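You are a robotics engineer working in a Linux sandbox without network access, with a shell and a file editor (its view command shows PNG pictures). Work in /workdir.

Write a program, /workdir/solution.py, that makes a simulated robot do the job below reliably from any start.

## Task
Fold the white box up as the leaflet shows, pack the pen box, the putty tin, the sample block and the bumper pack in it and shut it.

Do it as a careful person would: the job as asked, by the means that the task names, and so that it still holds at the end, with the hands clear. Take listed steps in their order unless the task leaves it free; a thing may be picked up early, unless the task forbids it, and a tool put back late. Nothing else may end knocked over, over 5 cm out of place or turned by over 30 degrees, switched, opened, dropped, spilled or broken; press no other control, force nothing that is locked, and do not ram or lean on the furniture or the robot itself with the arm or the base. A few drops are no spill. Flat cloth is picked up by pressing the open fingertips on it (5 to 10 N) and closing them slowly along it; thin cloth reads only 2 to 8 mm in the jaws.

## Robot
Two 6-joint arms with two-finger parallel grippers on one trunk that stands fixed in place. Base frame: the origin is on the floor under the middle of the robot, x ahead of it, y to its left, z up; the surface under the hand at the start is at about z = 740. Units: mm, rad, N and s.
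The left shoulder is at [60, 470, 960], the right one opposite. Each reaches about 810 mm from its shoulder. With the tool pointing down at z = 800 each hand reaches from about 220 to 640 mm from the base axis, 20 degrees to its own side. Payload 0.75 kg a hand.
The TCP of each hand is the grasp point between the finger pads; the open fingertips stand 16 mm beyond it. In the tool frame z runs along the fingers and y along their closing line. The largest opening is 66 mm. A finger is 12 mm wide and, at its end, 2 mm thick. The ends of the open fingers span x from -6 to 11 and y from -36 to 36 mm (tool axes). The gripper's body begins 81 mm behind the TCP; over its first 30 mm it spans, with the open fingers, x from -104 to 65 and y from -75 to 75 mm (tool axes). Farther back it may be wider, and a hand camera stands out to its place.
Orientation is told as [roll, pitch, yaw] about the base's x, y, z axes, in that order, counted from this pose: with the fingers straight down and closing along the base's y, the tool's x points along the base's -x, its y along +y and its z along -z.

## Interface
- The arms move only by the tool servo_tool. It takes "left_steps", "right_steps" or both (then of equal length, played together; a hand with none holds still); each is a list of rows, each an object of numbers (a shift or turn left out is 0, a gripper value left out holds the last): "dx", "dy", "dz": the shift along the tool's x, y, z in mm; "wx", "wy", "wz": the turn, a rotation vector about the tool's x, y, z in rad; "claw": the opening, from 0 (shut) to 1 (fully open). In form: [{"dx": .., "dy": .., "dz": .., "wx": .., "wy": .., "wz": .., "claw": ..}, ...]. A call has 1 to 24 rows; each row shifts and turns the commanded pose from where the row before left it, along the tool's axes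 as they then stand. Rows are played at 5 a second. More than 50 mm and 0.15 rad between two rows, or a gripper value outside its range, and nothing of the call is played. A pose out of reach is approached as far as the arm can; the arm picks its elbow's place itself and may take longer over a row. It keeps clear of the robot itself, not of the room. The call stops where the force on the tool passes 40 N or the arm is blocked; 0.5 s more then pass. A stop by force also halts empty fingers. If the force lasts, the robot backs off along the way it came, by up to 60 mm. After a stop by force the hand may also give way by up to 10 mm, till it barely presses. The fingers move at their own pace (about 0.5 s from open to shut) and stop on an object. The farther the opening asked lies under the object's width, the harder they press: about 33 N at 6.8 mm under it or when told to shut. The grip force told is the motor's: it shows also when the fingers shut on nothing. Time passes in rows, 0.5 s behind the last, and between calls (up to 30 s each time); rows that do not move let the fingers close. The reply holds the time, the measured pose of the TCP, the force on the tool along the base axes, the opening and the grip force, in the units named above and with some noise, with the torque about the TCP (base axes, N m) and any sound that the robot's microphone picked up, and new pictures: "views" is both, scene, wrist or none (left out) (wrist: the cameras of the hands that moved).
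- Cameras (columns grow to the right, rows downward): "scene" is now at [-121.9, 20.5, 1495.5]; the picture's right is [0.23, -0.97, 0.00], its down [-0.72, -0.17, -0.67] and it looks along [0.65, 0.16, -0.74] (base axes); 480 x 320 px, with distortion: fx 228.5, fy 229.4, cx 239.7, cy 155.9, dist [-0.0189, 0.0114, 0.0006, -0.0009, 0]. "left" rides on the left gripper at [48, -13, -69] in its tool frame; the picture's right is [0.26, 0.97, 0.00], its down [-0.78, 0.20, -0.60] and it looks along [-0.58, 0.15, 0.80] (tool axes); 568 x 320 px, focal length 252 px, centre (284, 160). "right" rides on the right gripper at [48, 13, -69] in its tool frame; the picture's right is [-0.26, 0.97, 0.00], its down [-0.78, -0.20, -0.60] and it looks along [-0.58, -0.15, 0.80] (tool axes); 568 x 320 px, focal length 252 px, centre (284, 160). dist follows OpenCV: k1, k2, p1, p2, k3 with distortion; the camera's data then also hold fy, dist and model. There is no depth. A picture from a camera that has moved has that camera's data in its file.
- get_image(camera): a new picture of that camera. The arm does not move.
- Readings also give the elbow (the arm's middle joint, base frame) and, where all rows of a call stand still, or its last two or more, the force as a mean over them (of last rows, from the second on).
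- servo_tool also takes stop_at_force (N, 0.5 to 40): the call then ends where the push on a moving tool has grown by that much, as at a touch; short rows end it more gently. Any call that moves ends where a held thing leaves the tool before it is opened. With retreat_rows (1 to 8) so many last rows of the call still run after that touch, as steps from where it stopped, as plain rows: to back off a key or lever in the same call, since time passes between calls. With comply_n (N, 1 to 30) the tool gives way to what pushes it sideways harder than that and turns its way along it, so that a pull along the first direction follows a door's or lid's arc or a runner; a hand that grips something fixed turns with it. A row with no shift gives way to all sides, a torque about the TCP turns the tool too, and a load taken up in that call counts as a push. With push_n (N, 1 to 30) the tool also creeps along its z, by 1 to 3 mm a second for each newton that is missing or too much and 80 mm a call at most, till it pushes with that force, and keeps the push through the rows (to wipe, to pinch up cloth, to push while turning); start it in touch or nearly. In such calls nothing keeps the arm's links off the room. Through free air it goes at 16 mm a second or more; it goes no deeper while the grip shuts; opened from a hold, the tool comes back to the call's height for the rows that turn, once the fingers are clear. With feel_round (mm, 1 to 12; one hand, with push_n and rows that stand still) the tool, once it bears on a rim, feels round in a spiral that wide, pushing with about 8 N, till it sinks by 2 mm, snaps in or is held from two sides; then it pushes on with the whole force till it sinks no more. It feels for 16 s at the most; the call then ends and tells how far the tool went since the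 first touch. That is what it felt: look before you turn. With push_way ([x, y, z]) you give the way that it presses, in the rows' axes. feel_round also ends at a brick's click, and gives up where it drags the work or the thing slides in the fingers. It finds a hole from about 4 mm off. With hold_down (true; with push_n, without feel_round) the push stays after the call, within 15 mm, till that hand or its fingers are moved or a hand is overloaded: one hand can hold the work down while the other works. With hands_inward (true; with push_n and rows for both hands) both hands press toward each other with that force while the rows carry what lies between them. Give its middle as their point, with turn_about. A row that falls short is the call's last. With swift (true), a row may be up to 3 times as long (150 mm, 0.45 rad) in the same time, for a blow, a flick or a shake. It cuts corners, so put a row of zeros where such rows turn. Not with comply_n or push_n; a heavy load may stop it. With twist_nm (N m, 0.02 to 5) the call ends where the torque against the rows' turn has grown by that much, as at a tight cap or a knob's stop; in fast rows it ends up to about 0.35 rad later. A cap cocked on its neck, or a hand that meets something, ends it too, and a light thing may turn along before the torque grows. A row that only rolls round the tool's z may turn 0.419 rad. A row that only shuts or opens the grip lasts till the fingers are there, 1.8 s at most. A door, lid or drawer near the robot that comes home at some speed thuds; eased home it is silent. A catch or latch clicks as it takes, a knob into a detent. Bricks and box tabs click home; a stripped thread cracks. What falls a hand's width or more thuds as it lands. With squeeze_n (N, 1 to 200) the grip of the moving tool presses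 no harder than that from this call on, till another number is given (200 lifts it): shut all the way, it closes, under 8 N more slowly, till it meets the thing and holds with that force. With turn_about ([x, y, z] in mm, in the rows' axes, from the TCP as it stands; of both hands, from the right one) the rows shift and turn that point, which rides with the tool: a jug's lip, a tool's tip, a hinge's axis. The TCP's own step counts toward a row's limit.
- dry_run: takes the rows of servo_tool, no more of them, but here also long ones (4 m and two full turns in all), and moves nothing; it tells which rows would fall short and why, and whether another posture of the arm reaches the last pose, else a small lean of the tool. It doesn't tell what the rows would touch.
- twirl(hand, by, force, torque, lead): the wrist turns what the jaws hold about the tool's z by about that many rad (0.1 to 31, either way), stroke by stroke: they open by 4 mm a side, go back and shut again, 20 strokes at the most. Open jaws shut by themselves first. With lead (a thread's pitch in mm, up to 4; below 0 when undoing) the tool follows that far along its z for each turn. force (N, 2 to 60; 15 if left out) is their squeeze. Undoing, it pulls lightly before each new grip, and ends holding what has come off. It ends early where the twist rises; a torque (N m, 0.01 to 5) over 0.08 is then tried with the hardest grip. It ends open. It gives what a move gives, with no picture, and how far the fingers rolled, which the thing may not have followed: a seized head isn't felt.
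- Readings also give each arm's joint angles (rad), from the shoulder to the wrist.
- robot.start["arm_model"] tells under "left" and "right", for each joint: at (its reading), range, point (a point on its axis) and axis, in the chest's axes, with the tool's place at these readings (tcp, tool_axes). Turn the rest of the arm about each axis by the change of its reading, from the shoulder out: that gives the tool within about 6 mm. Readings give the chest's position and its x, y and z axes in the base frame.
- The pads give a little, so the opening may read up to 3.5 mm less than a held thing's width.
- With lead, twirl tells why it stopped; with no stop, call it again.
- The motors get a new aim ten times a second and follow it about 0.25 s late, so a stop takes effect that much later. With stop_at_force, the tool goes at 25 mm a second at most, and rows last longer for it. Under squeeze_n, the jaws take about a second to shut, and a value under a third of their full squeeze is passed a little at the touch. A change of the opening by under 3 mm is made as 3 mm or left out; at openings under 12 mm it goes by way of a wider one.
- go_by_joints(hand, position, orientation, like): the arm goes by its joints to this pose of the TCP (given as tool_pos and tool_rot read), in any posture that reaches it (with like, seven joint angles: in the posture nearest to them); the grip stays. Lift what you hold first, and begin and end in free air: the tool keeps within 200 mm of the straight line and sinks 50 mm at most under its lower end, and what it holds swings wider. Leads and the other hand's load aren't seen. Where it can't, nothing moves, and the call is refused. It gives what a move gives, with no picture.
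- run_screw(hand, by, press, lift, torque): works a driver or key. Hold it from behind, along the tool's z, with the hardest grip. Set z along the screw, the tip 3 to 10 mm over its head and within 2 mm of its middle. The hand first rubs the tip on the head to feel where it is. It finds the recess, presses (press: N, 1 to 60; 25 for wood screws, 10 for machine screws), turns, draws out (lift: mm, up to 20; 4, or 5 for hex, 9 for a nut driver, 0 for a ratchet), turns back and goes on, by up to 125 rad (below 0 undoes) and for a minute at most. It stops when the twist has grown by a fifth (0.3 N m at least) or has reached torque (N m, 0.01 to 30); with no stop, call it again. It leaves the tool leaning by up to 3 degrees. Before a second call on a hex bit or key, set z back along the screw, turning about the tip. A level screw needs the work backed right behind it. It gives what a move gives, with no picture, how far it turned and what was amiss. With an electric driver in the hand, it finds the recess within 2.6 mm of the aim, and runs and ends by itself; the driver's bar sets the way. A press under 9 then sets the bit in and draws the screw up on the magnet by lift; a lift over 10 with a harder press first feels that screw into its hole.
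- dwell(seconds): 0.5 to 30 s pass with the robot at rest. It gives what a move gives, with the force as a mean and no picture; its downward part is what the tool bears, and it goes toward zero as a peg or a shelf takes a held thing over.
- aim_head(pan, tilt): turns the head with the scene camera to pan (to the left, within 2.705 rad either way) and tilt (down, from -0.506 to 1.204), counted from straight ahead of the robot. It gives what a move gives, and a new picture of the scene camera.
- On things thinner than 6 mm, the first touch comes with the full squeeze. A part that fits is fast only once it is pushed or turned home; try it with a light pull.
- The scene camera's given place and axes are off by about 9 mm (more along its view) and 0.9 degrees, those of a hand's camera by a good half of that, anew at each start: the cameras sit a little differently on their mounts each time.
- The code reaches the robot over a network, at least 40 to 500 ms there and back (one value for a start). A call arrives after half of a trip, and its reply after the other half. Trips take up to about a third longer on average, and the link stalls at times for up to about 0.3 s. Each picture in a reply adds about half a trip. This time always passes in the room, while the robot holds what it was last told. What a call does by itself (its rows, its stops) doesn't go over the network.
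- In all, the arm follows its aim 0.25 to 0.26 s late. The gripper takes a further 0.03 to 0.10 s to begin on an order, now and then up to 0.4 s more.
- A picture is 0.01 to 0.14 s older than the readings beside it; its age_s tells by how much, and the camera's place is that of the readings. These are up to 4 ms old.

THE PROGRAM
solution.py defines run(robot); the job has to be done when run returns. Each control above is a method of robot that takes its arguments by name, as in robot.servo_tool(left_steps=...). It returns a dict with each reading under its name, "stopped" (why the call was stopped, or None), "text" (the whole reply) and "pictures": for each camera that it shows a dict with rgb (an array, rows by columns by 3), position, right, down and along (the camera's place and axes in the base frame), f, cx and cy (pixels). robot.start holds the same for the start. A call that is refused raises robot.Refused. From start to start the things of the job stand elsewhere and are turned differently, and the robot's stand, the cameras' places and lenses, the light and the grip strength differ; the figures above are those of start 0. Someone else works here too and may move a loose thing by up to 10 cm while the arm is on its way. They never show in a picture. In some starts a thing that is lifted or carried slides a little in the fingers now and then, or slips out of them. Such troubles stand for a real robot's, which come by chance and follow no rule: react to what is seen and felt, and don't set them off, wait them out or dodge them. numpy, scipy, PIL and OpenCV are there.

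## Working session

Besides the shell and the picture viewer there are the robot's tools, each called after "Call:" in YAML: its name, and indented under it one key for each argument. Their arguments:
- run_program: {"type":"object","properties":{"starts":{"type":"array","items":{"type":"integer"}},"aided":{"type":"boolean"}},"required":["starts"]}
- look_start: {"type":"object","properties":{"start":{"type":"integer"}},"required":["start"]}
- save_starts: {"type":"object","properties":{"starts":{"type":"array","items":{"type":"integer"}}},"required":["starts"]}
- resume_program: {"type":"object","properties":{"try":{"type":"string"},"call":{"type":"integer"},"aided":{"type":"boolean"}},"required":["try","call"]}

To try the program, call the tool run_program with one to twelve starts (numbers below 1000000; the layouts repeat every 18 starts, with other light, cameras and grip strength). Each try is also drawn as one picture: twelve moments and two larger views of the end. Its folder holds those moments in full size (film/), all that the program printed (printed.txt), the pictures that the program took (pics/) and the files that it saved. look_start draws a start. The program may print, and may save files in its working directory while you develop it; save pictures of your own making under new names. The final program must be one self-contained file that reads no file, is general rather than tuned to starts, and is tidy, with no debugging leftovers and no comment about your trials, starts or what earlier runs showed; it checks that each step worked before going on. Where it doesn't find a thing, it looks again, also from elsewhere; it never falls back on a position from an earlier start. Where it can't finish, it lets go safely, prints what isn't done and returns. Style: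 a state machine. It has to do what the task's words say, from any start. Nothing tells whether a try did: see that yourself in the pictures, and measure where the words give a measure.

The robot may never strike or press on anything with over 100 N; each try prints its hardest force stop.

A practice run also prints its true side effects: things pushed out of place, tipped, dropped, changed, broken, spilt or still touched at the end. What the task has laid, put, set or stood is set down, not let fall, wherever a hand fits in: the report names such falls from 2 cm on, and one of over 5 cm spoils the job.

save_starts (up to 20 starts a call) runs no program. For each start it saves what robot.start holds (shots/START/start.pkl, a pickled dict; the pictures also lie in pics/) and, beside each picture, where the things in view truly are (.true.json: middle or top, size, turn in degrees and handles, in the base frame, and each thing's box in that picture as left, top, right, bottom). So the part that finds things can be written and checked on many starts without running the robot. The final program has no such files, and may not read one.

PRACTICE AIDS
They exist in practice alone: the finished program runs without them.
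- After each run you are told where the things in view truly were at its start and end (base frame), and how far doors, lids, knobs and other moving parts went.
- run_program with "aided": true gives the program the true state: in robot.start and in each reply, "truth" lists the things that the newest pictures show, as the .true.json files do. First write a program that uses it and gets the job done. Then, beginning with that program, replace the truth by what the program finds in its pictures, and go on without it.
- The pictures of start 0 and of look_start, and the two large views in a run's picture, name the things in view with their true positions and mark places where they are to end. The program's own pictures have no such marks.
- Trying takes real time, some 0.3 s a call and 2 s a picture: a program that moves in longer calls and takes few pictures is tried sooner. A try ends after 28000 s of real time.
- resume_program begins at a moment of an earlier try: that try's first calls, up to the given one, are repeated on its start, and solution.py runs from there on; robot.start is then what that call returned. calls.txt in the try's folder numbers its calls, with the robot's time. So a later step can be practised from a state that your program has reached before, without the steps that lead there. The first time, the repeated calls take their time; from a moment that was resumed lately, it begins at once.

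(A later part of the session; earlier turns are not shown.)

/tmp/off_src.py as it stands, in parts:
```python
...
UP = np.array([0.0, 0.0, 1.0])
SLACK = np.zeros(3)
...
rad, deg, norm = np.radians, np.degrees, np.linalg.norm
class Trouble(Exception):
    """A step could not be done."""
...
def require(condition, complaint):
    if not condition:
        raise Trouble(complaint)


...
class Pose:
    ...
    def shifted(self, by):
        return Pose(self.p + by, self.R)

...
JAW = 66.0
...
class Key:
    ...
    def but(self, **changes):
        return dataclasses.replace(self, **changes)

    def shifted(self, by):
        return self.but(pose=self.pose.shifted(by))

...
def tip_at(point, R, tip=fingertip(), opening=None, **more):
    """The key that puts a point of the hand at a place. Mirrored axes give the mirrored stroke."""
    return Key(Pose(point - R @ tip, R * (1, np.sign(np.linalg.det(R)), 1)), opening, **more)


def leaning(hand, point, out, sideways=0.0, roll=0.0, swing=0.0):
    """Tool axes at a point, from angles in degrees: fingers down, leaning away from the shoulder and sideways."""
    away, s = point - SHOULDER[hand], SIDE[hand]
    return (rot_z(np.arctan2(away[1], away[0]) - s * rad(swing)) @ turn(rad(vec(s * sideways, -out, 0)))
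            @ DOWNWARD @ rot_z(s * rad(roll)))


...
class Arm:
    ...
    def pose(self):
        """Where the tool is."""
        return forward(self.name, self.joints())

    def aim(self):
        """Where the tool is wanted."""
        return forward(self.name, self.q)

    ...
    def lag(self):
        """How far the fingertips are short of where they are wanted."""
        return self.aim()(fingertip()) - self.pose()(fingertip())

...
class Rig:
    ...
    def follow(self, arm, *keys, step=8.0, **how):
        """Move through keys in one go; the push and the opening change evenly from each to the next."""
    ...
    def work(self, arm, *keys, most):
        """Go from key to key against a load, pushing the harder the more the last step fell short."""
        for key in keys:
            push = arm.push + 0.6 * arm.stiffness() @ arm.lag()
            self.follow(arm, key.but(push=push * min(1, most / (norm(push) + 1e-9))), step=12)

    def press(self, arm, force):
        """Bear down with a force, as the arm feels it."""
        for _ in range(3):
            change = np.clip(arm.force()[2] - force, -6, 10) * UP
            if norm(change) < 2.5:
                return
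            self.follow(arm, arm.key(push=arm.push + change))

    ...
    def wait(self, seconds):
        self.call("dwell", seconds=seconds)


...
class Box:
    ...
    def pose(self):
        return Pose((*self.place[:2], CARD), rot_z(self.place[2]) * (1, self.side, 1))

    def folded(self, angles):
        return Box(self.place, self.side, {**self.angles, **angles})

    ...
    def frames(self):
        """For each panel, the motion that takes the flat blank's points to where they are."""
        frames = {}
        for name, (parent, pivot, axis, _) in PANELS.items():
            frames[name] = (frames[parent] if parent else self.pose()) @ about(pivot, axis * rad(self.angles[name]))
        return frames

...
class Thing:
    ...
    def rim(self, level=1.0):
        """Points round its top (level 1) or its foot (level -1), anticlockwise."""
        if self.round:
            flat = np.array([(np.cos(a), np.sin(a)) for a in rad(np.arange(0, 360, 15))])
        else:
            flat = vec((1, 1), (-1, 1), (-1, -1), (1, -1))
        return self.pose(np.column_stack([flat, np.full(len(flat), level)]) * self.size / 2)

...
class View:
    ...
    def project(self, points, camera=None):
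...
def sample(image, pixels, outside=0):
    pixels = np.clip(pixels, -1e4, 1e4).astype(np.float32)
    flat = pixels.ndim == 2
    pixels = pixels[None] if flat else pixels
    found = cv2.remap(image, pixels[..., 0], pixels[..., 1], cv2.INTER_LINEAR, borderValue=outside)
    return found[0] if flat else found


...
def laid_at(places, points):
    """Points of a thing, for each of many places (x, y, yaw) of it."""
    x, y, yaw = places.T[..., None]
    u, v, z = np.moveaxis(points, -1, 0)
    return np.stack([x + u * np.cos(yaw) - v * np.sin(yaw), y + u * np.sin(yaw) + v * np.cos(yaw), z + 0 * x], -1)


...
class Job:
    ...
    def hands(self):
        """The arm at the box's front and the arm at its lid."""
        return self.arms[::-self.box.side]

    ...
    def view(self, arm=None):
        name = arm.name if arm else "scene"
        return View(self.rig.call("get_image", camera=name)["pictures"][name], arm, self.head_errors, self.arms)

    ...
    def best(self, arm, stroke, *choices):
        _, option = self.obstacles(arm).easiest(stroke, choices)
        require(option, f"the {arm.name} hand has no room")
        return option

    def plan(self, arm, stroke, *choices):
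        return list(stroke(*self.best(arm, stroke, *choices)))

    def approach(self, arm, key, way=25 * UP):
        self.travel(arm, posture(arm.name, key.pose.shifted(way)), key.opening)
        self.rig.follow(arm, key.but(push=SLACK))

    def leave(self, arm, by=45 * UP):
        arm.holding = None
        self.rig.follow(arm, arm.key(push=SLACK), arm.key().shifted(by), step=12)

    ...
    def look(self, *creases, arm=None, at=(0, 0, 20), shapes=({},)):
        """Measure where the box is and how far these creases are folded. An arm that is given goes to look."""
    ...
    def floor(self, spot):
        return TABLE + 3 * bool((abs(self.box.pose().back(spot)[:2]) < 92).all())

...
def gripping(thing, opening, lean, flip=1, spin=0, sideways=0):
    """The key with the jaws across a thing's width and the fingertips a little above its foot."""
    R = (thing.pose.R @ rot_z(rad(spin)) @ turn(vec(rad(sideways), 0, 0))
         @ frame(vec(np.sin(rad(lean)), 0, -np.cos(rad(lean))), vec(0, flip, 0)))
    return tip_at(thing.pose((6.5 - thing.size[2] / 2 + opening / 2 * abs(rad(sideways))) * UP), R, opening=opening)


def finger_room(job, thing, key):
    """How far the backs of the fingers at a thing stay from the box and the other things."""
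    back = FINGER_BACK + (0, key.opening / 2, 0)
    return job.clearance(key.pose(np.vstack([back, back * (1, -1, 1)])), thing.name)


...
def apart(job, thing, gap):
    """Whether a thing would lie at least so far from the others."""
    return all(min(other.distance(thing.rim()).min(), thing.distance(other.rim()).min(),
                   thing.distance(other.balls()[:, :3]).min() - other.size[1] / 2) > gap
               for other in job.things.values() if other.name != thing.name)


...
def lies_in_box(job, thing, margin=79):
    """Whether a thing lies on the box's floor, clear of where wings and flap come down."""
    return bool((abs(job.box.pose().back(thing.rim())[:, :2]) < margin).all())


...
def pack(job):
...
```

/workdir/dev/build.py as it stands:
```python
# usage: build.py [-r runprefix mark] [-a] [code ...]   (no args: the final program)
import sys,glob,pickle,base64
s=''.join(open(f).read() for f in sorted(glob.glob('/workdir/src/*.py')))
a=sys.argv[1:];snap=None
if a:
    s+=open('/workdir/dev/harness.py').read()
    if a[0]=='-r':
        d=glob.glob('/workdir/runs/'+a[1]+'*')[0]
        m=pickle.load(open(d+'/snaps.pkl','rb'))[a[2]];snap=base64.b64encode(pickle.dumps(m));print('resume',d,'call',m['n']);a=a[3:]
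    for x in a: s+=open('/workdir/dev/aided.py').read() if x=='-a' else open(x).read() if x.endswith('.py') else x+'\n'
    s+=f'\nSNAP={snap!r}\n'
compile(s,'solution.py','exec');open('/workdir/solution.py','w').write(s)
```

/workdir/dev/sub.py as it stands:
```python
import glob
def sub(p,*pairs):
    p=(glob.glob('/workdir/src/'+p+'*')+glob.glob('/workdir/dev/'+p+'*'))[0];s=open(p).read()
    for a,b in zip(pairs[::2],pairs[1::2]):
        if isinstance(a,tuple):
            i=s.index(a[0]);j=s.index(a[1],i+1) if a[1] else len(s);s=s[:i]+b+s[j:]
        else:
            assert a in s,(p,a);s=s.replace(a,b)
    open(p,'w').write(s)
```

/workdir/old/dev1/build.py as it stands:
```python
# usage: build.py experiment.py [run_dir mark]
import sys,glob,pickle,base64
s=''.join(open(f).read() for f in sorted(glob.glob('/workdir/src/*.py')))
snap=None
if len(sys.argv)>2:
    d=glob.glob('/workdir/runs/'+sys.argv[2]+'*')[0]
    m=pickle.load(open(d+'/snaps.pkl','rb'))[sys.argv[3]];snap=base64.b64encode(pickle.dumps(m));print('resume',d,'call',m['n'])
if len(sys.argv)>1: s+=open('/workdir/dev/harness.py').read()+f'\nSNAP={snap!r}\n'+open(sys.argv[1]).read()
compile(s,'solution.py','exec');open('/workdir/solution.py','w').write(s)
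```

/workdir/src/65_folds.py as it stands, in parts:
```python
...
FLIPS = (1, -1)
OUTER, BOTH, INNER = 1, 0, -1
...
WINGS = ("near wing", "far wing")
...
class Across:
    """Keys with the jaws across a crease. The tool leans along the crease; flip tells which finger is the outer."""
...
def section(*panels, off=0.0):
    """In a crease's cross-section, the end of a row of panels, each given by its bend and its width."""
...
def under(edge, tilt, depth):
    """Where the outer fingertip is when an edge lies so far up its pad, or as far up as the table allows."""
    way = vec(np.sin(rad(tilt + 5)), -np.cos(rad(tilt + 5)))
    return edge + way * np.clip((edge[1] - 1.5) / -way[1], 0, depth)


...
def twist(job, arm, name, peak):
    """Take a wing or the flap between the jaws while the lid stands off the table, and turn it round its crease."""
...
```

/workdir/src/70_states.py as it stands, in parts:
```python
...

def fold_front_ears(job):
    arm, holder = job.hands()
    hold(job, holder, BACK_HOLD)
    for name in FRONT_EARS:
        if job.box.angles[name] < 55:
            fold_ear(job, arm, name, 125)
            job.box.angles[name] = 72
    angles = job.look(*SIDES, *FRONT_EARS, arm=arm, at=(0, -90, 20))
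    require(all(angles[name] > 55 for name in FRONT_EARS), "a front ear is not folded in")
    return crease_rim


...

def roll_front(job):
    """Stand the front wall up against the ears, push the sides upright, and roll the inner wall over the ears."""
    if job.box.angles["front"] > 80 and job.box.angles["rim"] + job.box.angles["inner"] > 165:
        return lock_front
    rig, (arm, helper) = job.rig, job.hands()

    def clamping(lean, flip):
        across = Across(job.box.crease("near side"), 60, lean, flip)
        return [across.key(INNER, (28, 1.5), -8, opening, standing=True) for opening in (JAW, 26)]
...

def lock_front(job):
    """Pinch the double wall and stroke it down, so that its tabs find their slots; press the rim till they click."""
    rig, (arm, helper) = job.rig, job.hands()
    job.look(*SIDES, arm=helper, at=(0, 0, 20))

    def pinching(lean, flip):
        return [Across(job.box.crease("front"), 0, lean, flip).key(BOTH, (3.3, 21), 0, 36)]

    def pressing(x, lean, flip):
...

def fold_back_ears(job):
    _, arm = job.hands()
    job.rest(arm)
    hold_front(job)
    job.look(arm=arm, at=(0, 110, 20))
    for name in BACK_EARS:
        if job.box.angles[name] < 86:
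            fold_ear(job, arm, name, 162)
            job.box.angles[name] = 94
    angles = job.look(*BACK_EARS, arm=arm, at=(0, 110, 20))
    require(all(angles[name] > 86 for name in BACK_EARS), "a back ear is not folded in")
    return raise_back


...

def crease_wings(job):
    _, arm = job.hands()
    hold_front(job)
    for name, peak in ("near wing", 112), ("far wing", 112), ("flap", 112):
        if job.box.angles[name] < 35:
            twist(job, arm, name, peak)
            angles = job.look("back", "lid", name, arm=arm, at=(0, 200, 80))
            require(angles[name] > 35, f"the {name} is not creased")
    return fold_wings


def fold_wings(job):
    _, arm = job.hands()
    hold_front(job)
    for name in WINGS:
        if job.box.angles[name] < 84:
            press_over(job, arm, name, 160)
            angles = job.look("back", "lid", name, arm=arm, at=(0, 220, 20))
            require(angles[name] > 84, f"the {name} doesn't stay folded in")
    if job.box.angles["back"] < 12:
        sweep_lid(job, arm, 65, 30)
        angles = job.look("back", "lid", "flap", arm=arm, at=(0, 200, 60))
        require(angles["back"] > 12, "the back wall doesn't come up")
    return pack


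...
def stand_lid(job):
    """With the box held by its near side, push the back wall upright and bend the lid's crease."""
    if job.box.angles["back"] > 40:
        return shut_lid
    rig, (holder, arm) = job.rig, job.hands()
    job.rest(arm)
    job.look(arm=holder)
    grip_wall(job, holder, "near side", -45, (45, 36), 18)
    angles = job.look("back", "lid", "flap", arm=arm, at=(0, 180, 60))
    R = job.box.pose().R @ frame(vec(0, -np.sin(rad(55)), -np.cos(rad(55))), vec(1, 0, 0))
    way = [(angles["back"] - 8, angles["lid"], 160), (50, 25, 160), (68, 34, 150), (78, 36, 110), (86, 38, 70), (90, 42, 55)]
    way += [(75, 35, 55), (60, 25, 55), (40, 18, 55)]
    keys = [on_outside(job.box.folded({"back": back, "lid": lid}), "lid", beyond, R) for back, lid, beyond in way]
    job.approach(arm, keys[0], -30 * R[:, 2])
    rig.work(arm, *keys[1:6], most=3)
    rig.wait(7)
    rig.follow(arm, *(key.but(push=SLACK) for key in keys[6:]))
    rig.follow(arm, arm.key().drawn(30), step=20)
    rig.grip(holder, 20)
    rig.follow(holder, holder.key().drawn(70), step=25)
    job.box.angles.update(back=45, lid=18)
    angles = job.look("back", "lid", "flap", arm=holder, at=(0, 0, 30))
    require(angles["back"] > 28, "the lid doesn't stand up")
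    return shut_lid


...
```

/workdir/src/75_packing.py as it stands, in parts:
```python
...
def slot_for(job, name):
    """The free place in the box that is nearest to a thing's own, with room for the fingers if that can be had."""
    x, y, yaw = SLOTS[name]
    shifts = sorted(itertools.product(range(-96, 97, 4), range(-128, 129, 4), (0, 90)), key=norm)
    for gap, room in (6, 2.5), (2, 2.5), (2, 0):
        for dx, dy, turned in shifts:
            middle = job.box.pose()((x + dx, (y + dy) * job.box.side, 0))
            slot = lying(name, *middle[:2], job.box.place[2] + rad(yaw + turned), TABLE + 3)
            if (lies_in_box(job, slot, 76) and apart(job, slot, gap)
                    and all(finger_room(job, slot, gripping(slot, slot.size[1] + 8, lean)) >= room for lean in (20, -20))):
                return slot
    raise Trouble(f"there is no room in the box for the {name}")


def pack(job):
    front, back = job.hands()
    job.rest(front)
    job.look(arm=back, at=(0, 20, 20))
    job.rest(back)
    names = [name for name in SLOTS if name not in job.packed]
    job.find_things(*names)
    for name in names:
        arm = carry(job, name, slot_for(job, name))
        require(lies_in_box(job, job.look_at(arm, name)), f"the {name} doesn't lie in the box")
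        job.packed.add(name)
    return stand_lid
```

```bash
cd /workdir/dev; python3 - <<'E'
from sub import sub
sub('65_','''    job.rig.follow(arm, *keys[1:])
    job.rig.wait(7)
    away''','''    job.rig.follow(arm, *keys[1:])
    job.rig.work(arm, keys[-1], most=5)
    job.rig.wait(7)
    away''')
E
cd ..; cat src/40* src/42* src/44*; awk 'length>120{print FILENAME": "FNR": "length}' src/*
```

```text
# ---------------------------------------------------------------- seeing

ARM_ERRORS = vec(.012, .012, .012, .035, .02, .05, .005, .008, 5, 4, 5, .007, .007, .007)
HEAD_ERRORS = vec(6, 6, 9, .012, .012, .012)


def camera_mount(hand):
    s = -SIDE[hand]
    return Pose((47.9, 12.8 * s, -69), frame(vec(-0.5767, -0.1527 * s, 0.8025), vec(-0.7759, -0.2052 * s, -0.5966)))


def nudge(errors):
    return Pose(errors[:3], turn(errors[3:]))


class View:
    """A picture with its camera; arm is None for the scene camera."""

    def __init__(self, picture, arm, head_errors, arms):
        self.arm, self.rgb = arm, np.asarray(picture["rgb"], np.uint8)
        self.focal = vec(picture["f"], picture.get("fy", picture["f"]))
        self.centre = vec(picture["cx"], picture["cy"]) - 0.5
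        self.dist = picture.get("dist")
        self.given = Pose(picture["position"], frame(np.array(picture["along"]), np.array(picture["down"])))
        if arm:
            self.q, self.opening = arm.read_joints(), max(arm.opening(), 0.0)
        self.camera = self.true_camera(arm.errors if arm else head_errors)
        self.doubt = (4.0 if arm.push.any() else 1.6) if arm else 0.7    # how far that place may be off
        self.open = self.past([arm_balls(each, each.joints(), each.opening()) for each in arms])
        self.smooth = smooth = cv2.GaussianBlur(self.rgb.astype(np.float32), (0, 0), 0.8 if arm else 0.5)
        self.blue, self.value = np.ascontiguousarray(smooth[..., 2]), smooth.max(2)
        self.paleness = smooth[..., 2] / (smooth[..., 0] + 1)
        logs = np.log(smooth + 8)
        self.shades = np.dstack([logs[..., 1], 2 * (logs[..., 2] - logs[..., 0])])
        self.bright = np.percentile(self.value, 95)
        size = 5 if arm else 2
        dark = cv2.morphologyEx(np.uint8(self.value < (0.3 if arm else 0.4) * self.bright), cv2.MORPH_OPEN,
                                np.ones((size + 1, size + 1)))
        self.hidden = cv2.dilate(dark, np.ones((2 * size + 1, 2 * size + 1)))

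    def past(self, bodies):
        """Which pixels look past the robot's own arms and deck."""
        rows, columns = self.rgb.shape[:2]
        pixels = np.dstack(np.meshgrid(np.arange(1.5, columns, 4), np.arange(1.5, rows, 4)))
        rays = unit(np.dstack([(pixels - self.centre) / self.focal, np.ones(pixels.shape[:2])]))
        middles, radii = map(np.concatenate, zip(*bodies))
        middles = self.camera.back(middles)
        apart = norm(middles, axis=1) > radii + 15
        met = rays @ middles[apart].T > np.sqrt((middles[apart] ** 2).sum(1) - radii[apart] ** 2)
        edge = vec(DECK_FRONT + 5, self.camera.p[1], DECK_TOP) - self.camera.p
        deck = (rays @ (np.cross((0, 1, 0), edge) @ self.camera.R) > 0) & (edge[2] < 0)
        return cv2.resize(np.float32(~(met.any(2) | deck)), (columns, rows))

    def true_mount(self, errors):
        return camera_mount(self.arm.name) @ nudge(errors[8:])

    def true_camera(self, errors):
        if not self.arm:
            return self.given @ nudge(errors)
        return forward(self.arm.name, self.q + self.arm.offsets(self.q, errors)) @ self.true_mount(errors)

    def project(self, points, camera=None):
        local = (camera or self.camera).back(points)
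        xy = local[..., :2] / np.maximum(local[..., 2:], 1.0)
        if self.dist is not None:
            k1, k2, p1, p2 = self.dist[:4]
            r2 = np.minimum((xy ** 2).sum(-1, keepdims=True), 4.0)
            xy = (xy * (1 + k1 * r2 + k2 * r2 ** 2) + 2 * xy.prod(-1, keepdims=True) * (p1, p2)
                  + (r2 + 2 * xy ** 2) * (p2, p1))
        return xy * self.focal + self.centre


def sample(image, pixels, outside=0):
    pixels = np.clip(pixels, -1e4, 1e4).astype(np.float32)
    flat = pixels.ndim == 2
    pixels = pixels[None] if flat else pixels
    found = cv2.remap(image, pixels[..., 0], pixels[..., 1], cv2.INTER_LINEAR, borderValue=outside)
    return found[0] if flat else found


def find_steps(image, hidden, pixels, normals, reach, least):
    """Along each normal, where the picture darkens most: whether there is such a step, and its pixel."""
    offsets = np.arange(-reach - 2, reach + 3)
    lines = pixels[:, None] + normals[:, None] * offsets[:, None]
    profile = sample(image, lines)
    blind = sample(hidden, lines, 255) > 0
    blind = blind[:, :-2] | blind[:, 2:]
    fall = profile[:, :-2] - profile[:, 2:]
    k = np.argmax((fall * ~blind * (1 - 0.3 * (offsets[1:-1] / reach) ** 2))[:, 1:-1], 1) + 1
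    rows = np.arange(len(k))
    a, b, c = fall[rows, k - 1], fall[rows, k], fall[rows, k + 1]
    shift = offsets[k + 1] + np.clip(0.5 * (a - c) / (a - 2 * b + c - 1e-6), -1, 1)
    found = (b > least) & (b >= a) & (b >= c) & ~blind[rows, k] & ~blind[:, reach + 1]
    return found, pixels + normals * shift[:, None]


def solve(blocks, x, prior, spread, scale, rounds=3):
    """Robust Gauss-Newton. Each block is (indices of the unknowns that it depends on, function of x)."""
    x = x.copy()
    for _ in range(rounds):
        H, g = np.diag(spread ** -2.0), (x - prior) / spread ** 2
        for indices, misses in blocks:
            r = misses(x)
            if not len(r):
                continue
            J = np.empty((len(r), len(indices)))
            for column, i in enumerate(indices):
                moved = x.copy()
                moved[i] += spread[i] * 1e-3
                J[:, column] = (misses(moved) - r) / (spread[i] * 1e-3)
            weight = 0.15 / (scale ** 2 + r ** 2)
            H[np.ix_(indices, indices)] += J.T @ (J * weight[:, None])
            g[indices] += J.T @ (r * weight)
        x -= np.linalg.solve(H, g)
    return x, np.sqrt(np.diag(np.linalg.inv(H)))


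def edge_pixels(view, frames, camera=None):
    """The cut edges in a picture: pixels, outward normals, and how many pixels a millimetre of card covers."""
    pixels = view.project(placed(frames), camera)
    normals = unit(view.project(placed(frames, EDGE_POINT + EDGE_ALONG), camera) - pixels)[:, ::-1] * (1, -1)
    outward = view.project(placed(frames, EDGE_POINT + np.cross(EDGE_ALONG, UP)), camera) - pixels
    gain = (outward * normals).sum(1)
    return pixels, normals * np.sign(gain)[:, None], abs(gain)


def finger_edges(hand, opening):
    """Points on the fingers' outline as the hand's camera sees it, and the outline's direction there."""
    corners = np.array([(17.25, 18.22, -25), (8.85, 0.66, 15.9), (8.85, -0.11, 15.9), (-1.31, -0.11, 15.9),
                        (-15.5, 3.7, -25)]) + (0, opening / 2, 0)
    points, along = [], []
    for s in (1, -1):
        for a, b, count in [(0, 1, 14), (2, 3, 6), (3, 4, 14)][:3 if opening > 40 else 1]:
            a, b = corners[a] * (1, s, 1), corners[b] * (1, s, 1)
            points += list(np.linspace(a, b, count + 2)[1:-1])
            along += [s * unit(b - a)] * count
    return np.array(points), np.array(along)


def calibrate(views, arms, box):
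    """Fit the arms' and the cameras' errors and the flat blank's place to pictures of the blank and the fingers.

    Sets the arms' errors, and returns the scene camera's errors and the blank."""
    spread = np.concatenate([(30, 30, 0.1), HEAD_ERRORS] + [ARM_ERRORS] * len(arms))
    prior = np.concatenate([box.place, np.zeros(len(spread) - 3)])
    share = {None: np.arange(3, 9), **{arm: 9 + 14 * i + np.arange(14) for i, arm in enumerate(arms)}}

    def blank_block(view, x, reach):
        own = share[view.arm]
        camera, frames = view.true_camera(x[own]), box.moved(x[:3]).frames()
        pixels, normals, gain = edge_pixels(view, frames, camera)
        found, seen = find_steps(view.blue, view.hidden, pixels, normals, reach, 0.08 * view.bright)
        found &= (gain * EDGE_FREE > 4) & (camera.back(placed(frames))[:, 2] > 20)
        flat, normals, seen = EDGE_POINT[found] + 0.8 * UP, normals[found], seen[found]
        return np.r_[0:3, own], lambda x: (
            (view.project(box.moved(x[:3]).pose()(flat), view.true_camera(x[own])) - seen) * normals).sum(1)

    def finger_block(view, x, reach):
        own = share[view.arm]
        points, along = finger_edges(view.arm.name, view.opening)
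        pixels = view.project(points, view.true_mount(x[own]))
        normals = unit(view.project(points + along, view.true_mount(x[own])) - pixels)[:, ::-1] * (1, -1)
        shade = np.minimum(view.value, (0.45 if reach > 4 else 1.0) * view.bright).astype(np.float32)
        found, seen = find_steps(shade, np.zeros_like(view.hidden), pixels, normals, reach, 0.08 * view.bright)
        points, normals, seen = points[found], normals[found], seen[found]
        return own[8:], lambda x: 0.5 * ((view.project(points, view.true_mount(x[own])) - seen) * normals).sum(1)

    x = prior.copy()
    for reach in (6, 4, 3):
        x, _ = solve([blank_block(view, x, reach) for view in views if not view.arm], x, prior, spread, reach / 4)
    for reach in (40, 32, 24, 16, 10, 6, 4):
        blanks = [blank_block(view, x, reach if view.arm else 3) for view in views]
        fingers = [finger_block(view, x, reach) for view in views if view.arm]
        x, _ = solve(blanks + fingers, x, prior, spread, reach / 6)
    for arm in arms:
        misses = np.hstack([block[1](x) for view, block in zip(views, blanks) if view.arm is arm] + [99.0])
        require(np.median(abs(misses)) < 1.5, "the pictures of the blank don't agree")
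    for arm in arms:
        arm.errors = x[share[arm]]
        arm.q = arm.joints()
    return x[3:9], box.moved(x[:3])


# ---------------------------------------------------------------- following the box as it folds

CREASES = list(PANELS)[1:]
FARTHEST = np.array([{"front": 92, "back": 92, "lid": 95}.get(name, 180) for name in CREASES])
ARRISES = np.stack([EDGE_POINT - 1.5 * UP, EDGE_POINT + 1.5 * UP])    # the edges of the card's outer and inner face
ARRIS_SHOWS = np.stack([(EDGE_FREE == 0) | (EDGE_FREE > 1), EDGE_FREE > 0])
DARK_SIDE = np.outer((-1, 1), EDGE_FREE > 0)                          # a cut is darker than what lies beside it


def in_sight(eye, frames, points):
    """Whether no panel stands between the eye and each point."""
    clear = np.ones(len(points), bool)
    for name, placing in frames.items():
        start, ends = placing.back(eye), placing.back(points)
        face = 1.4 * np.sign(start[2])
        behind = np.flatnonzero(clear & ((ends[:, 2] - face) * (start[2] - face) < 0))
        rays = ends[behind] - start
        clear[behind] = inside_by(PANELS[name][3], start + rays * (face - start[2]) / rays[:, 2:]) < 0.2
    return clear


class Outline:
    """The box's edges that a view should show, and how much the picture looks like an edge at and beside each."""

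    def __init__(self, view, frames, off, reach):
        self.view, self.camera = view, view.camera.shifted(off)
        points = placed(frames, ARRISES)
        pixels = view.project(points, self.camera)
        self.shown = ARRIS_SHOWS & (self.camera.back(points)[..., 2] > 40) & (sample(view.hidden, pixels, 1) == 0)
        self.shown[self.shown] = in_sight(self.camera.p, frames, points[self.shown])
        self.pixels = pixels[self.shown]
        along = view.project(placed(frames, ARRISES + EDGE_ALONG)[self.shown], self.camera) - self.pixels
        self.normals = unit(along)[:, ::-1] * (1, -1) * np.linalg.det(frames["base"].R)
        self.middles = reach + min(reach, 1) * (np.arange(len(along)) * 0.618 % 1 - 0.5)    # spread within a pixel
        self.likeness = np.zeros((0, 2 * reach + 1))
        if len(along):
            across = np.arange(-0.5, 2 * reach + 1) - self.middles[:, None]
            lines = self.pixels[:, None] + self.normals[:, None] * across[..., None]
            steps = np.diff(sum(sample(view.shades, lines + k * unit(along)[:, None]) for k in (-2, 0, 2)) / 3, axis=1)
            fitting = steps @ (1, 0.5) * DARK_SIDE[self.shown, None] >= 0
            likeness = np.log1p(2500 * fitting * (steps ** 2).sum(2)) / 10 - 0.12
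            self.likeness = likeness * (sample(view.hidden, lines[:, 1:], 1) == 0)
            self.likeness *= np.minimum(norm(along, axis=1), 1)[:, None]

    def shifts(self, points):
        """How many pixels each edge would lie to its side if the edges were at these points."""
        return ((self.view.project(points[self.shown], self.camera) - self.pixels) * self.normals).sum(1)


def track(views, box, creases):
    """Fit the box to pictures, from where it is thought to be. The creases that are named may be far off.

    The unknowns are its place, its angles, and how far each camera is off. Returns the fit's score and the box."""
    prior = np.r_[box.place, [box.angles[name] for name in CREASES], np.zeros(3 * len(views))]
    spread = np.r_[5, 5, 0.025, [10 if name in creases else 2 for name in CREASES],
                   np.repeat([view.doubt for view in views], 3)]
    angles, chance = slice(3, 3 + len(CREASES)), np.random.default_rng(0)

    def shaped(x):
        return Box(x[:3], box.side, dict(zip(CREASES, x[angles])))

    def offs(x):
        return x[angles.stop:].reshape(-1, 3)

    def outlines(x, reach):
        frames = shaped(x).frames()
        return [Outline(view, frames, off, reach) for view, off in zip(views, offs(x))]

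    def doubt(x):
        beyond = x[..., angles] - np.clip(x[..., angles], -1, FARTHEST)
        return 4 * np.log1p(((x - prior) / spread) ** 2 / 8).sum(-1) + (beyond ** 2).sum(-1)

    def score(x):
        return sum(outline.likeness.sum() for outline in outlines(x, 0)) - doubt(x)

    def refine(x, reach):
        """Search along one direction after another, with the edges' shifts taken as linear in the unknowns."""
        seen, axes, strides = outlines(x, reach), np.eye(len(x)), np.linspace(-1, 1, 31)
        likeness, middles = np.vstack([each.likeness for each in seen]), np.hstack([each.middles for each in seen])
        slopes = []
        for step in axes * spread / 100:
            points = placed(shaped(x + step).frames(), ARRISES)
            slopes.append(100 * np.hstack([each.shifts(points - off) for each, off in zip(seen, offs(step))]))
        slopes, move = np.transpose(slopes), np.zeros(len(x))
        unsure = np.linalg.cholesky(np.linalg.inv(axes + 0.01 * slopes.T @ slopes))
        for way in [*axes, *axes, *unit(chance.normal(size=(70, len(x))) @ unsure.T), *axes]:
            rows = np.flatnonzero(abs(slopes @ way) > 1e-6)
            trials = move + np.outer(strides * abs(strides) * reach / 8, way)
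            whole, part = np.divmod(np.clip(trials @ slopes[rows].T + middles[rows], 0, 2 * reach - 0.01), 1)
            scores = likeness[rows, whole.astype(int)] * (1 - part) + likeness[rows, whole.astype(int) + 1] * part
            move = trials[np.argmax(scores.sum(1) - doubt(x + trials * spread))]
        return x + move * spread

    x = refine(prior, 20)
    for i in np.flatnonzero(np.isin(CREASES, creases)) + 3:
        x = max((np.r_[x[:i], angle, x[i + 1:]] for angle in [x[i], *range(0, 125, 3)]), key=score)
    x = refine(refine(x, 10), 4)
    return score(x), shaped(x)


# ---------------------------------------------------------------- finding the things and the leaflet

TABLE_TOP = np.array([(x, y, TABLE) for x in range(170, 840, 6) for y in range(-700, 701, 6)
                      if np.hypot(x - 60, abs(y) - 470) < 780])    # as far as the arms reach


def ramp(value, low, high):
    return np.clip((value - low) / (high - low), 0, 1)


TINTS = {    # how strongly a colour is that of each thing, from its red, blue and light as against the table's wood
    "sample block": lambda red, blue, light: 3 * ramp(red + 0.45 * blue, -0.02, -0.17) * ramp(blue, 0.3, 0.2),
    "bumper pack": lambda red, blue, light: (3 * ramp(red, 0.06, 0.26) * ramp(red + 0.36 * blue, -0.01, 0.03)
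                                             * ramp(blue, -0.05, -0.2)),
    "putty tin": lambda red, blue, light: 3 * ramp(blue, -0.08, -0.5) * ramp(red + 0.42 * blue, 0.03, -0.02),
    "pen box": lambda red, blue, light: (6 * ramp(blue - red, 0.18, 0.78) * ramp(blue, 0.05, 0.18)
                                         + 3 * ramp(light, -0.5, -1.3) * ramp(blue, -0.1, 0.03)),
    "paper": lambda red, blue, light: ramp(blue, 0.05, 0.13) * ramp(light, -0.7, -0.45),
}


def tint(view, name):
    logs = np.log(view.smooth + 8)
    colours = np.dstack([logs[..., 0] - logs[..., 1], logs[..., 2] - logs[..., 1], logs[..., 1]])
    table = sample(colours, view.project(TABLE_TOP))
    table = table[table[:, 2] > np.log(0.5 * view.bright + 8)]
    wood = np.median(table[table[:, 1] <= np.median(table[:, 1])], 0) if len(table) else 0
    return np.float32(TINTS[name](*np.moveaxis(colours - wood, 2, 0)))


def laid_at(places, points):
    """Points of a thing, for each of many places (x, y, yaw) of it."""
    x, y, yaw = places.T[..., None]
    u, v, z = np.moveaxis(points, -1, 0)
    return np.stack([x + u * np.cos(yaw) - v * np.sin(yaw), y + u * np.sin(yaw) + v * np.cos(yaw), z + 0 * x], -1)


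def climb(score, places):
    """Keep the best of some places and scatter new ones round them, ever more finely. Returns the best."""
    chance = np.random.default_rng(0)
    for scatter in (6, 4, 3, 2, 1.2, 0.7, 0.4):
        scores = np.hstack([score(some, scatter) for some in np.array_split(places, len(places) // 4000 + 1)])
        best = places[np.argsort(-scores)[:15]]
        places = np.vstack([best, *(best + scatter * chance.normal(size=(30, *best.shape)) * (0.7, 0.7, 0.02))])
    return best[0]


def find_box(view, *boxes):
    """The box by its pale shape, or None. It is folded like one of these, and turned roughly as that is."""
    paper = (2 * tint(view, "paper") - 1) * view.open

    def fit(box):
        upright = box.moved((0, 0, 0)).frames()
        inner, outer = (EDGE_POINT + by * np.cross(EDGE_ALONG, UP) for by in (-5, 18))
        border = in_sight(view.camera.p, box.frames(), 2 * placed(box.frames(), outer) - view.camera.p)
        inside = np.vstack([placed(upright, inner)[border][::3], placed(upright, inner)[~border][::12]])
        outside = placed(upright, outer)[border][::3]

        def score(places, _):
            return np.subtract(*(sample(paper, view.project(laid_at(places, each))).mean(1) for each in (inside, outside)))

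        places = itertools.product(range(240, 620, 15), range(-250, 251, 15), box.place[2] + rad(range(-60, 61, 5)))
        place = climb(score, np.array(list(places)))
        return score(place[None], 0)[0], box.moved(place)

    score, box = max(map(fit, boxes), key=lambda pair: pair[0])
    return box if score > 0.7 else None


def cover(view, box):
    """How many more pale pixels than others the box's shape covers."""
    shape = np.zeros(view.open.shape, np.uint8)
    for name, placing in box.frames().items():
        cv2.fillConvexPoly(shape, np.int32(view.project(placing(PANELS[name][3])).round()), 1)
    return (shape * view.open * (2 * tint(view, "paper") - 1)).sum()


def find_blank(view):
    return find_box(view, *(Box((430, 0, 0), side) for side in (1, -1)))


def find_leaflet(view):
    """The middle of the standing leaflet's foot, with x pointing behind it; or None."""
    paper = tint(view, "paper")
    foot = np.array([(0, y, TABLE) for y in np.linspace(-185, 185, 18)])
    sides = np.array([(0.15 * z, y, TABLE + z) for y in (-185, 185) for z in range(30, 270, 40)])
    inside, outside = np.vstack([foot + 7 * UP, sides]), np.vstack([foot - (7, 0, 0), sides * (1, 1.2, 1)])

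    def score(places, _):
        inner, outer = (view.project(laid_at(places, points)) for points in (inside, outside))
        return (sample(view.open, outer) * (sample(paper, inner) - sample(paper, outer))).mean(1)

    places = itertools.product(range(520, 900, 10), range(-300, 301, 30), rad(range(-24, 25, 4)))
    place = climb(score, np.array(list(places)))
    return Pose((*place[:2], TABLE), rot_z(place[2])) if score(place[None], 0)[0] > 0.4 else None


def find_thing(view, name, last=None, within=0):
    """A thing, by its colour and by the edges all round its outline; or None.

    It is sought all over the table, or within some way of where it last was. If that is 0, a part of it will do."""
    floor = last.rim(-1)[0, 2] if last else TABLE
    colour, model, in_place = tint(view, name), lying(name, 0, 0, 0, floor), last and not within
    corners = model.rim()
    parts = [0.5] if model.round else np.linspace(0.12, 0.88, 8)
    sides = np.roll(corners, -1, 0) - corners
    rim = np.vstack([corners + part * sides for part in parts])
    outward = np.tile(np.cross(unit(sides), UP), (len(parts), 1))
    clutter = np.float32(view.value < 0.4 * view.bright) * (view.open / 6 if view.arm else 1)

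    def contrast(places, margin):
        top, normals = laid_at(places, rim), laid_at(places * (0, 0, 1), outward)
        rays = view.camera.p - top
        outline = top - model.size[2] * UP * ((normals * rays).sum(2, keepdims=True) > 0)
        label = top - 3.6 * normals if model.round else outline
        margin = np.maximum(margin, 1.3 * norm(rays, axis=2, keepdims=True) / view.focal[0])
        inner, outer, around = (view.project(label + by * normals) for by in (-margin, margin, 22))
        shown = sample(view.open, inner) * sample(view.open, outer)
        step = np.tanh(sample(colour, inner) - sample(colour, outer))
        if view.arm:    # from close by the edges are sharp, while glare may take the colour away
            shades = [sample(view.shades, view.project(outline + by * margin * normals)) for by in (-1, 1, 3)]
            across, beyond = norm(np.diff(shades, axis=0), axis=3)
            step = 0.35 * step + 0.65 * np.tanh(10 * np.maximum(across - beyond - 0.02, 0))
        return (shown * step - sample(clutter, around)).mean(1), shown.mean(1)

    def score(places, margin):
        strength, shown = contrast(places, margin)
        if in_place:
            return strength - 0.9 * shown - norm((places - last.place()) * (1, 1, 30), axis=1) / 200
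        return strength

    spots = TABLE_TOP[norm(TABLE_TOP - last.pose.p, axis=1) < within] if last else TABLE_TOP
    places = [last.place()] if last else []
    if len(spots):
        spots = spots[sample(cv2.dilate(colour, np.ones((5, 5))) * view.open, view.project(spots + 17 * UP)) > 0.5]
        places += [(x, y, rad(yaw)) for x, y, _ in spots for yaw in range(0, 1 if model.round else 180, 15)]
    if not places:
        return None
    place = climb(score, np.array(places))
    (strength,), (shown,) = contrast(place[None], 1.5)
    return lying(name, *place, floor) if shown > (0.25 if in_place else 0.65) and strength > 0.57 * shown else None
src/44_finding.py: 62: 123
src/70_states.py: 222: 121
src/70_states.py: 371: 125
src/75_packing.py: 170: 123
```

```bash
cd /workdir; cp -r src /tmp/src_bak4; cd dev; cat sub.py; python3 - <<'E'
from sub import sub
sub('70_',('def roll_front(job):','def lock_front(job):'),'''def stand_front(job):
    """Stand the front wall up against the ears while the other hand keeps the near side upright.

    The hand stays there, one finger behind the wall and one on the base. Returns which of them is the outer."""
    rig, (arm, helper) = job.rig, job.hands()

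    def clamping(lean, flip):
        across = Across(job.box.crease("near side"), 60, lean, flip)
        return [across.key(INNER, (28, 1.5), -8, opening, standing=True) for opening in (JAW, 26)]

    def raising(flip):
        crease, keys = job.box.crease("front"), []
        start = job.box.angles["front"]
        for angle in [start - 3] + [angle for angle in (25, 40, 55, 68, 78, 85, 89) if angle > min(start, 50)]:
            tilt = np.interp(angle, (40, 90), (35, -6))
            across = Across(crease, 30, np.interp(tilt, (-6, 10, 35), (-22, -10, -8)), flip)
            keys.append(across.key(OUTER, under(section((angle, 50), off=-1.5), tilt, 12), tilt))
        beside = keys[0].shifted(-22 * crease.R[:, 0])
        return [beside.shifted(crease.R @ (-10, 0, 38)), beside] + keys + [across.key(OUTER, (-2, 9), -6)]

    astride, clamped = job.plan(helper, clamping, (-36, -28, -43, -20), FLIPS)
    job.approach(helper, astride, 60 * UP)
    rig.follow(helper, astride.but(push=-22 * UP), squeeze_n=200)
    rig.press(helper, 27)
    job.look()
    flip, = job.best(arm, raising, FLIPS)
    keys = raising(flip)
    job.approach(arm, keys[0], 35 * UP)
    rig.follow(arm, keys[1], step=20)
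    rig.work(arm, *keys[2:-5], most=6)
    rig.follow(helper, clamped.but(push=helper.push + 3 * UP), step=3)
    rig.press(helper, 27)
    rig.work(arm, *keys[-5:-1], most=6)
    rig.follow(arm, keys[-1], keys[-1].but(push=arm.push * (1, 1, 0) - 22 * UP))
    rig.follow(arm, arm.key(opening=56, push=job.box.pose().R[:, 1] - 24 * UP), *[arm.key()] * 3, squeeze_n=10)
    rig.press(arm, 27)
    rig.follow(helper, helper.key(push=-4 * UP), astride.shifted(2 * UP).but(push=SLACK), step=3)
    job.leave(helper, 65 * UP)
    job.box.angles.update({"near side": 88, "near front ear": 90, "far front ear": 105, "front": 90, "rim": 55})
    job.look()
    return flip


def poking(arm, points):
    """The stroke that takes the shut fingertips through some points."""
    return lambda *slant: [tip_at(point, leaning(arm.name, points[0], *slant), opening=0.0) for point in points]


def square_sides(job, arm):
    """Push the sides upright, so that their ears lie along the front wall, under its rim."""
    for name, along in ("far side", -60), ("near side", 60):
        way = [job.box.crease(name)((u, along, 36)) for u in (-42, -28, -20, -14, -9, -5, -5)]
        keys = job.plan(arm, poking(arm, way), (20, 30, 10, 40), (0, 15, -15, 30, -30), (0, 45, -45, 90))
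        job.approach(arm, keys[0], 30 * UP)
        job.rig.work(arm, *keys[1:], most=4)
        job.rig.wait(3)
        job.rig.follow(arm, keys[2].but(push=SLACK), keys[2].shifted(35 * UP), step=5)
        job.box.angles.update({name: 88, "far front ear": 90})


def dip_inner_wall(job, arm):
    """Push the inner wall down over the ears till it slopes toward the base, and keep it there."""
    way = [job.box.folded({"rim": min(bend, 95), "inner": max(bend - 95, 0)}).frames()["inner"]((60, -182.3, -4))
           for bend in (48, 65, 85, 105, 125, 140, 152, 158)]
    keys = job.plan(arm, poking(arm, way), (45, 50, 40), (-20, -10, -30, 0), (-60, -80, 0, 100, 130))
    job.approach(arm, keys[0], 20 * UP)
    for key in keys[1:]:
        job.rig.work(arm, key, most=7)
        if norm(arm.lag()) > 15:
            job.rig.follow(arm, keys[0].but(push=SLACK).shifted(20 * UP))
            raise Trouble("an ear is in the way of the inner wall")


def closing(box, opening, flip):
    """The key with one finger behind the front wall and the other on the base."""
    tilt = -np.interp(opening, (10, 64), (0, 6))
    return Across(box.crease("front"), 30, -22, flip).key(INNER, (opening - 1.5, 1.5), tilt, opening, standing=True)


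def roll_front(job):
    """Stand the front wall up and draw the inner wall over the ears against it."""
    rig, (arm, helper), angles = job.rig, job.hands(), job.box.angles
    nearly_rolled = angles["front"] > 80 and angles["rim"] + angles["inner"] > 135
    if nearly_rolled:
        flip, = job.best(arm, lambda flip: [closing(job.box, 64, flip)], FLIPS)
        job.approach(arm, closing(job.box, 64, flip), 60 * UP)
    else:
        flip = stand_front(job)
        square_sides(job, helper)
        dip_inner_wall(job, helper)
    axes = job.box.pose().R
    off = axes @ ((arm.aim().p - closing(job.box, 64, flip).pose.p) @ axes * (1, 0, 1))
    for openings in ((58, 52, 46, 40), (34, 28, 24, 20)):
        with contextlib.suppress(Slipped):    # the wall may snap ahead of the finger
            rig.follow(arm, *(closing(job.box, opening, flip).shifted(off).but(push=-18 * UP) for opening in openings),
                       squeeze_n=200)
    if not nearly_rolled:
        job.leave(helper, axes @ (0, 25, 45))
    for opening in (16, 12.5, 6, 0):
        with contextlib.suppress(Slipped):
            rig.follow(arm, closing(job.box, max(opening, 9.7), flip).shifted(off).but(opening=opening, push=-10 * UP))
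    rig.wait(1)
    rolled = 6.5 < arm.opening() < 13
    rig.follow(arm, arm.key(opening=max(33, arm.opening() + 10), push=SLACK), arm.key(), arm.key())
    job.leave(arm, 60 * UP)
    require(rolled, "the inner wall is not rolled over the ears")
    job.box.angles.update(front=90, rim=80, inner=99)
    return lock_front


''',
'''    way = [(angles["back"] - 8, angles["lid"], 160), (50, 25, 160), (68, 34, 150), (78, 36, 110), (86, 38, 70), (90, 42, 55)]
    way += [(75, 35, 55), (60, 25, 55), (40, 18, 55)]
''','''    way = [(angles["back"] - 8, angles["lid"], 160), (50, 25, 160), (68, 34, 150), (78, 36, 110), (86, 38, 70),
           (90, 42, 55), (75, 35, 55), (60, 25, 55), (40, 18, 55)]
''',
'def fold_front_ears(job):\n','def fold_front_ears(job):\n    """Swing the sides\' front ears inward."""\n',
'def fold_back_ears(job):\n','def fold_back_ears(job):\n    """Swing the sides\' back ears so far inward that they stay clear of the back wall."""\n',
'def crease_wings(job):\n','def crease_wings(job):\n    """Bend the creases of the lid\'s wings and flap."""\n',
'def fold_wings(job):\n','def fold_wings(job):\n    """Fold the wings so far that they stay square to the lid and will pass inside the sides."""\n',
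'''    for name, peak in ("near wing", 112), ("far wing", 112), ("flap", 112):
        if job.box.angles[name] < 35:
            twist(job, arm, name, peak)''','''    for name in (*WINGS, "flap"):
        if job.box.angles[name] < 35:
            twist(job, arm, name, 112)''')
sub('75_','''            if (lies_in_box(job, slot, 76) and apart(job, slot, gap)
                    and all(finger_room(job, slot, gripping(slot, slot.size[1] + 8, lean)) >= room for lean in (20, -20))):
''','''            grips = (gripping(slot, slot.size[1] + 8, lean) for lean in (20, -20))
            if (lies_in_box(job, slot, 76) and apart(job, slot, gap)
                    and all(finger_room(job, slot, grip) >= room for grip in grips)):
''','def pack(job):\n','def pack(job):\n    """Lay the things side by side on the box\'s floor."""\n')
sub('44_','''            return np.subtract(*(sample(paper, view.project(laid_at(places, each))).mean(1) for each in (inside, outside)))
''','''            within, beyond = (sample(paper, view.project(laid_at(places, points))) for points in (inside, outside))
            return within.mean(1) - beyond.mean(1)
''')
E
cd ..; awk 'length>120{print FILENAME": "FNR": "length}' src/*; python3 dev/build.py -r 107_start34 lock_front "DEV.stop='fold_back_ears'" "DEV.tries=4"
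```

```text
import glob
def sub(p,*pairs):
    p=(glob.glob('/workdir/src/'+p+'*')+glob.glob('/workdir/dev/'+p+'*'))[0];s=open(p).read()
    for a,b in zip(pairs[::2],pairs[1::2]):
        if isinstance(a,tuple):
            i=s.index(a[0]);j=s.index(a[1],i+1) if a[1] else len(s);s=s[:i]+b+s[j:]
        else:
            assert a in s,(p,a);s=s.replace(a,b)
    open(p,'w').write(s)
resume /workdir/runs/107_start34 call 302
```

Call:
resume_program:
  try: "runs/107_start34"
  call: 302
  aided: true

```text
start 34: the program ran to its end; ended at 1162 s after 301 calls; force stops 0; side effects: kit box is still touched; kit box front is still touched; picture: runs/110_start34/film.png
truly, at the start (base frame, mm): white box middle [389.0, 0.0, 741.0], turned 31.0 degrees; pen box middle [522.0, 295.0, 750.0], turned -153.0 degrees; white box inside top [388.0, 2.0, 743.0], turned 31.0 degrees; putty tin middle [367.0, 456.0, 750.0], turned -143.0 degrees; sample block middle [384.0, -389.0, 749.0], turned 162.0 degrees; bumper pack middle [279.0, -236.0, 750.0], turned 111.0 degrees; white box right lid wing middle [357.0, 261.0, 741.0], turned to 0.0 degrees (shut 90.0, open 0.0); white box right back ear middle [427.0, 163.0, 741.0], turned to 0.0 degrees (shut 90.0, open 0.0); white box lid middle [267.0, 204.0, 741.0], turned to 0.0 degrees (shut 90.0, open 0.0); white box left front ear middle [352.0, -164.0, 741.0], turned to -0.0 degrees (shut 90.0, open 0.0); white box left side middle [289.0, -59.0, 741.0], turned to 0.0 degrees (shut 90.0, open 0.0); white box back wall middle [327.0, 104.0, 741.0], turned to -0.0 degrees (shut 90.0, open 0.0); white box front wall middle [451.0, -104.0, 741.0], turned to -0.0 degrees (shut 90.0, open 0.0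); white box wall top middle [465.0, -128.0, 741.0], turned to -0.0 degrees (shut 90.0, open 0.0); white box inner wall middle [479.0, -151.0, 741.0], turned to 0.0 degrees (shut 90.0, open 0.0); white box lid flap middle [210.0, 300.0, 741.0], turned to 0.0 degrees (shut 90.0, open 0.0)
truly, at the end (base frame, mm): white box middle [410.0, -8.0, 741.0], turned 2.0 degrees; pen box middle [590.0, 372.0, 750.0], turned -179.0 degrees; putty tin middle [389.0, 492.0, 750.0], turned -17.0 degrees; sample block middle [384.0, -389.0, 749.0], turned 162.0 degrees; bumper pack middle [508.0, -347.0, 750.0], turned -180.0 degrees; white box inner wall middle [412.0, -78.0, 792.0], turned to 61.3 degrees (shut 90.0, open 0.0); white box left front ear middle [346.0, -103.0, 770.0], turned to 92.2 degrees (shut 90.0, open 0.0); white box wall top middle [413.0, -104.0, 793.0], turned to 38.4 degrees (shut 90.0, open 0.0); white box left side middle [314.0, -11.0, 766.0], turned to 81.4 degrees (shut 90.0, open 0.0); white box right side middle [505.0, -5.0, 766.0], turned to 81.4 degrees (shut 90.0, open 0.0); white box back wall middle [406.0, 113.0, 742.0], turned to 0.3 degrees (shut 90.0, open 0.0); white box left back ear middle [311.0, 109.0, 766.0], turned to -0.1 degrees (shut 90.0, open 0.0); white box right back ear middle [501.0, 115.0, 766.0], turned to 0.0 degrees (shut 90.0, open 0.0); white box lid middle [402.0, 229.0, 742.0], turned to -0.4 degrees (shut 90.0, open 0.0); white box left lid wing middle [296.0, 229.0, 742.0], turned to 0.0 degrees (shut 90.0, open 0.0); white box right lid wing middle [508.0, 236.0, 742.0], turned to 1.2 degrees (shut 90.0, open 0.0)
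truly, parts that move: white box right lid wing turns from 90 (shut) to 0 (open) degrees: 0 at the start, 0 to 1.4 on the way, 1.2 at the end; white box right back ear turns from 90 (shut) to 0 (open) degrees: 0 at the start, 0 to 0.1 on the way, 0 at the end; white box lid turns from 90 (shut) to 0 (open) degrees: 0 at the start, -0.5 to 0 on the way, -0.4 at the end; white box left front ear turns from 90 (shut) to 0 (open) degrees: -0 at the start, -0.3 to 122 on the way, 92.2 at the end; white box left side turns from 90 (shut) to 0 (open) degrees: 0 at the start, 0 to 120.5 on the way, 81.4 at the end; white box back wall turns from 90 (shut) to 0 (open) degrees: -0 at the start, -0.3 to 14 on the way, 0.3 at the end; white box front wall turns from 90 (shut) to 0 (open) degrees: -0 at the start, -0 to 91.6 on the way, 88.8 at the end; white box wall top turns from 90 (shut) to 0 (open) degrees: -0 at the start, -0 to 105.2 on the way, 38.4 at the end
```

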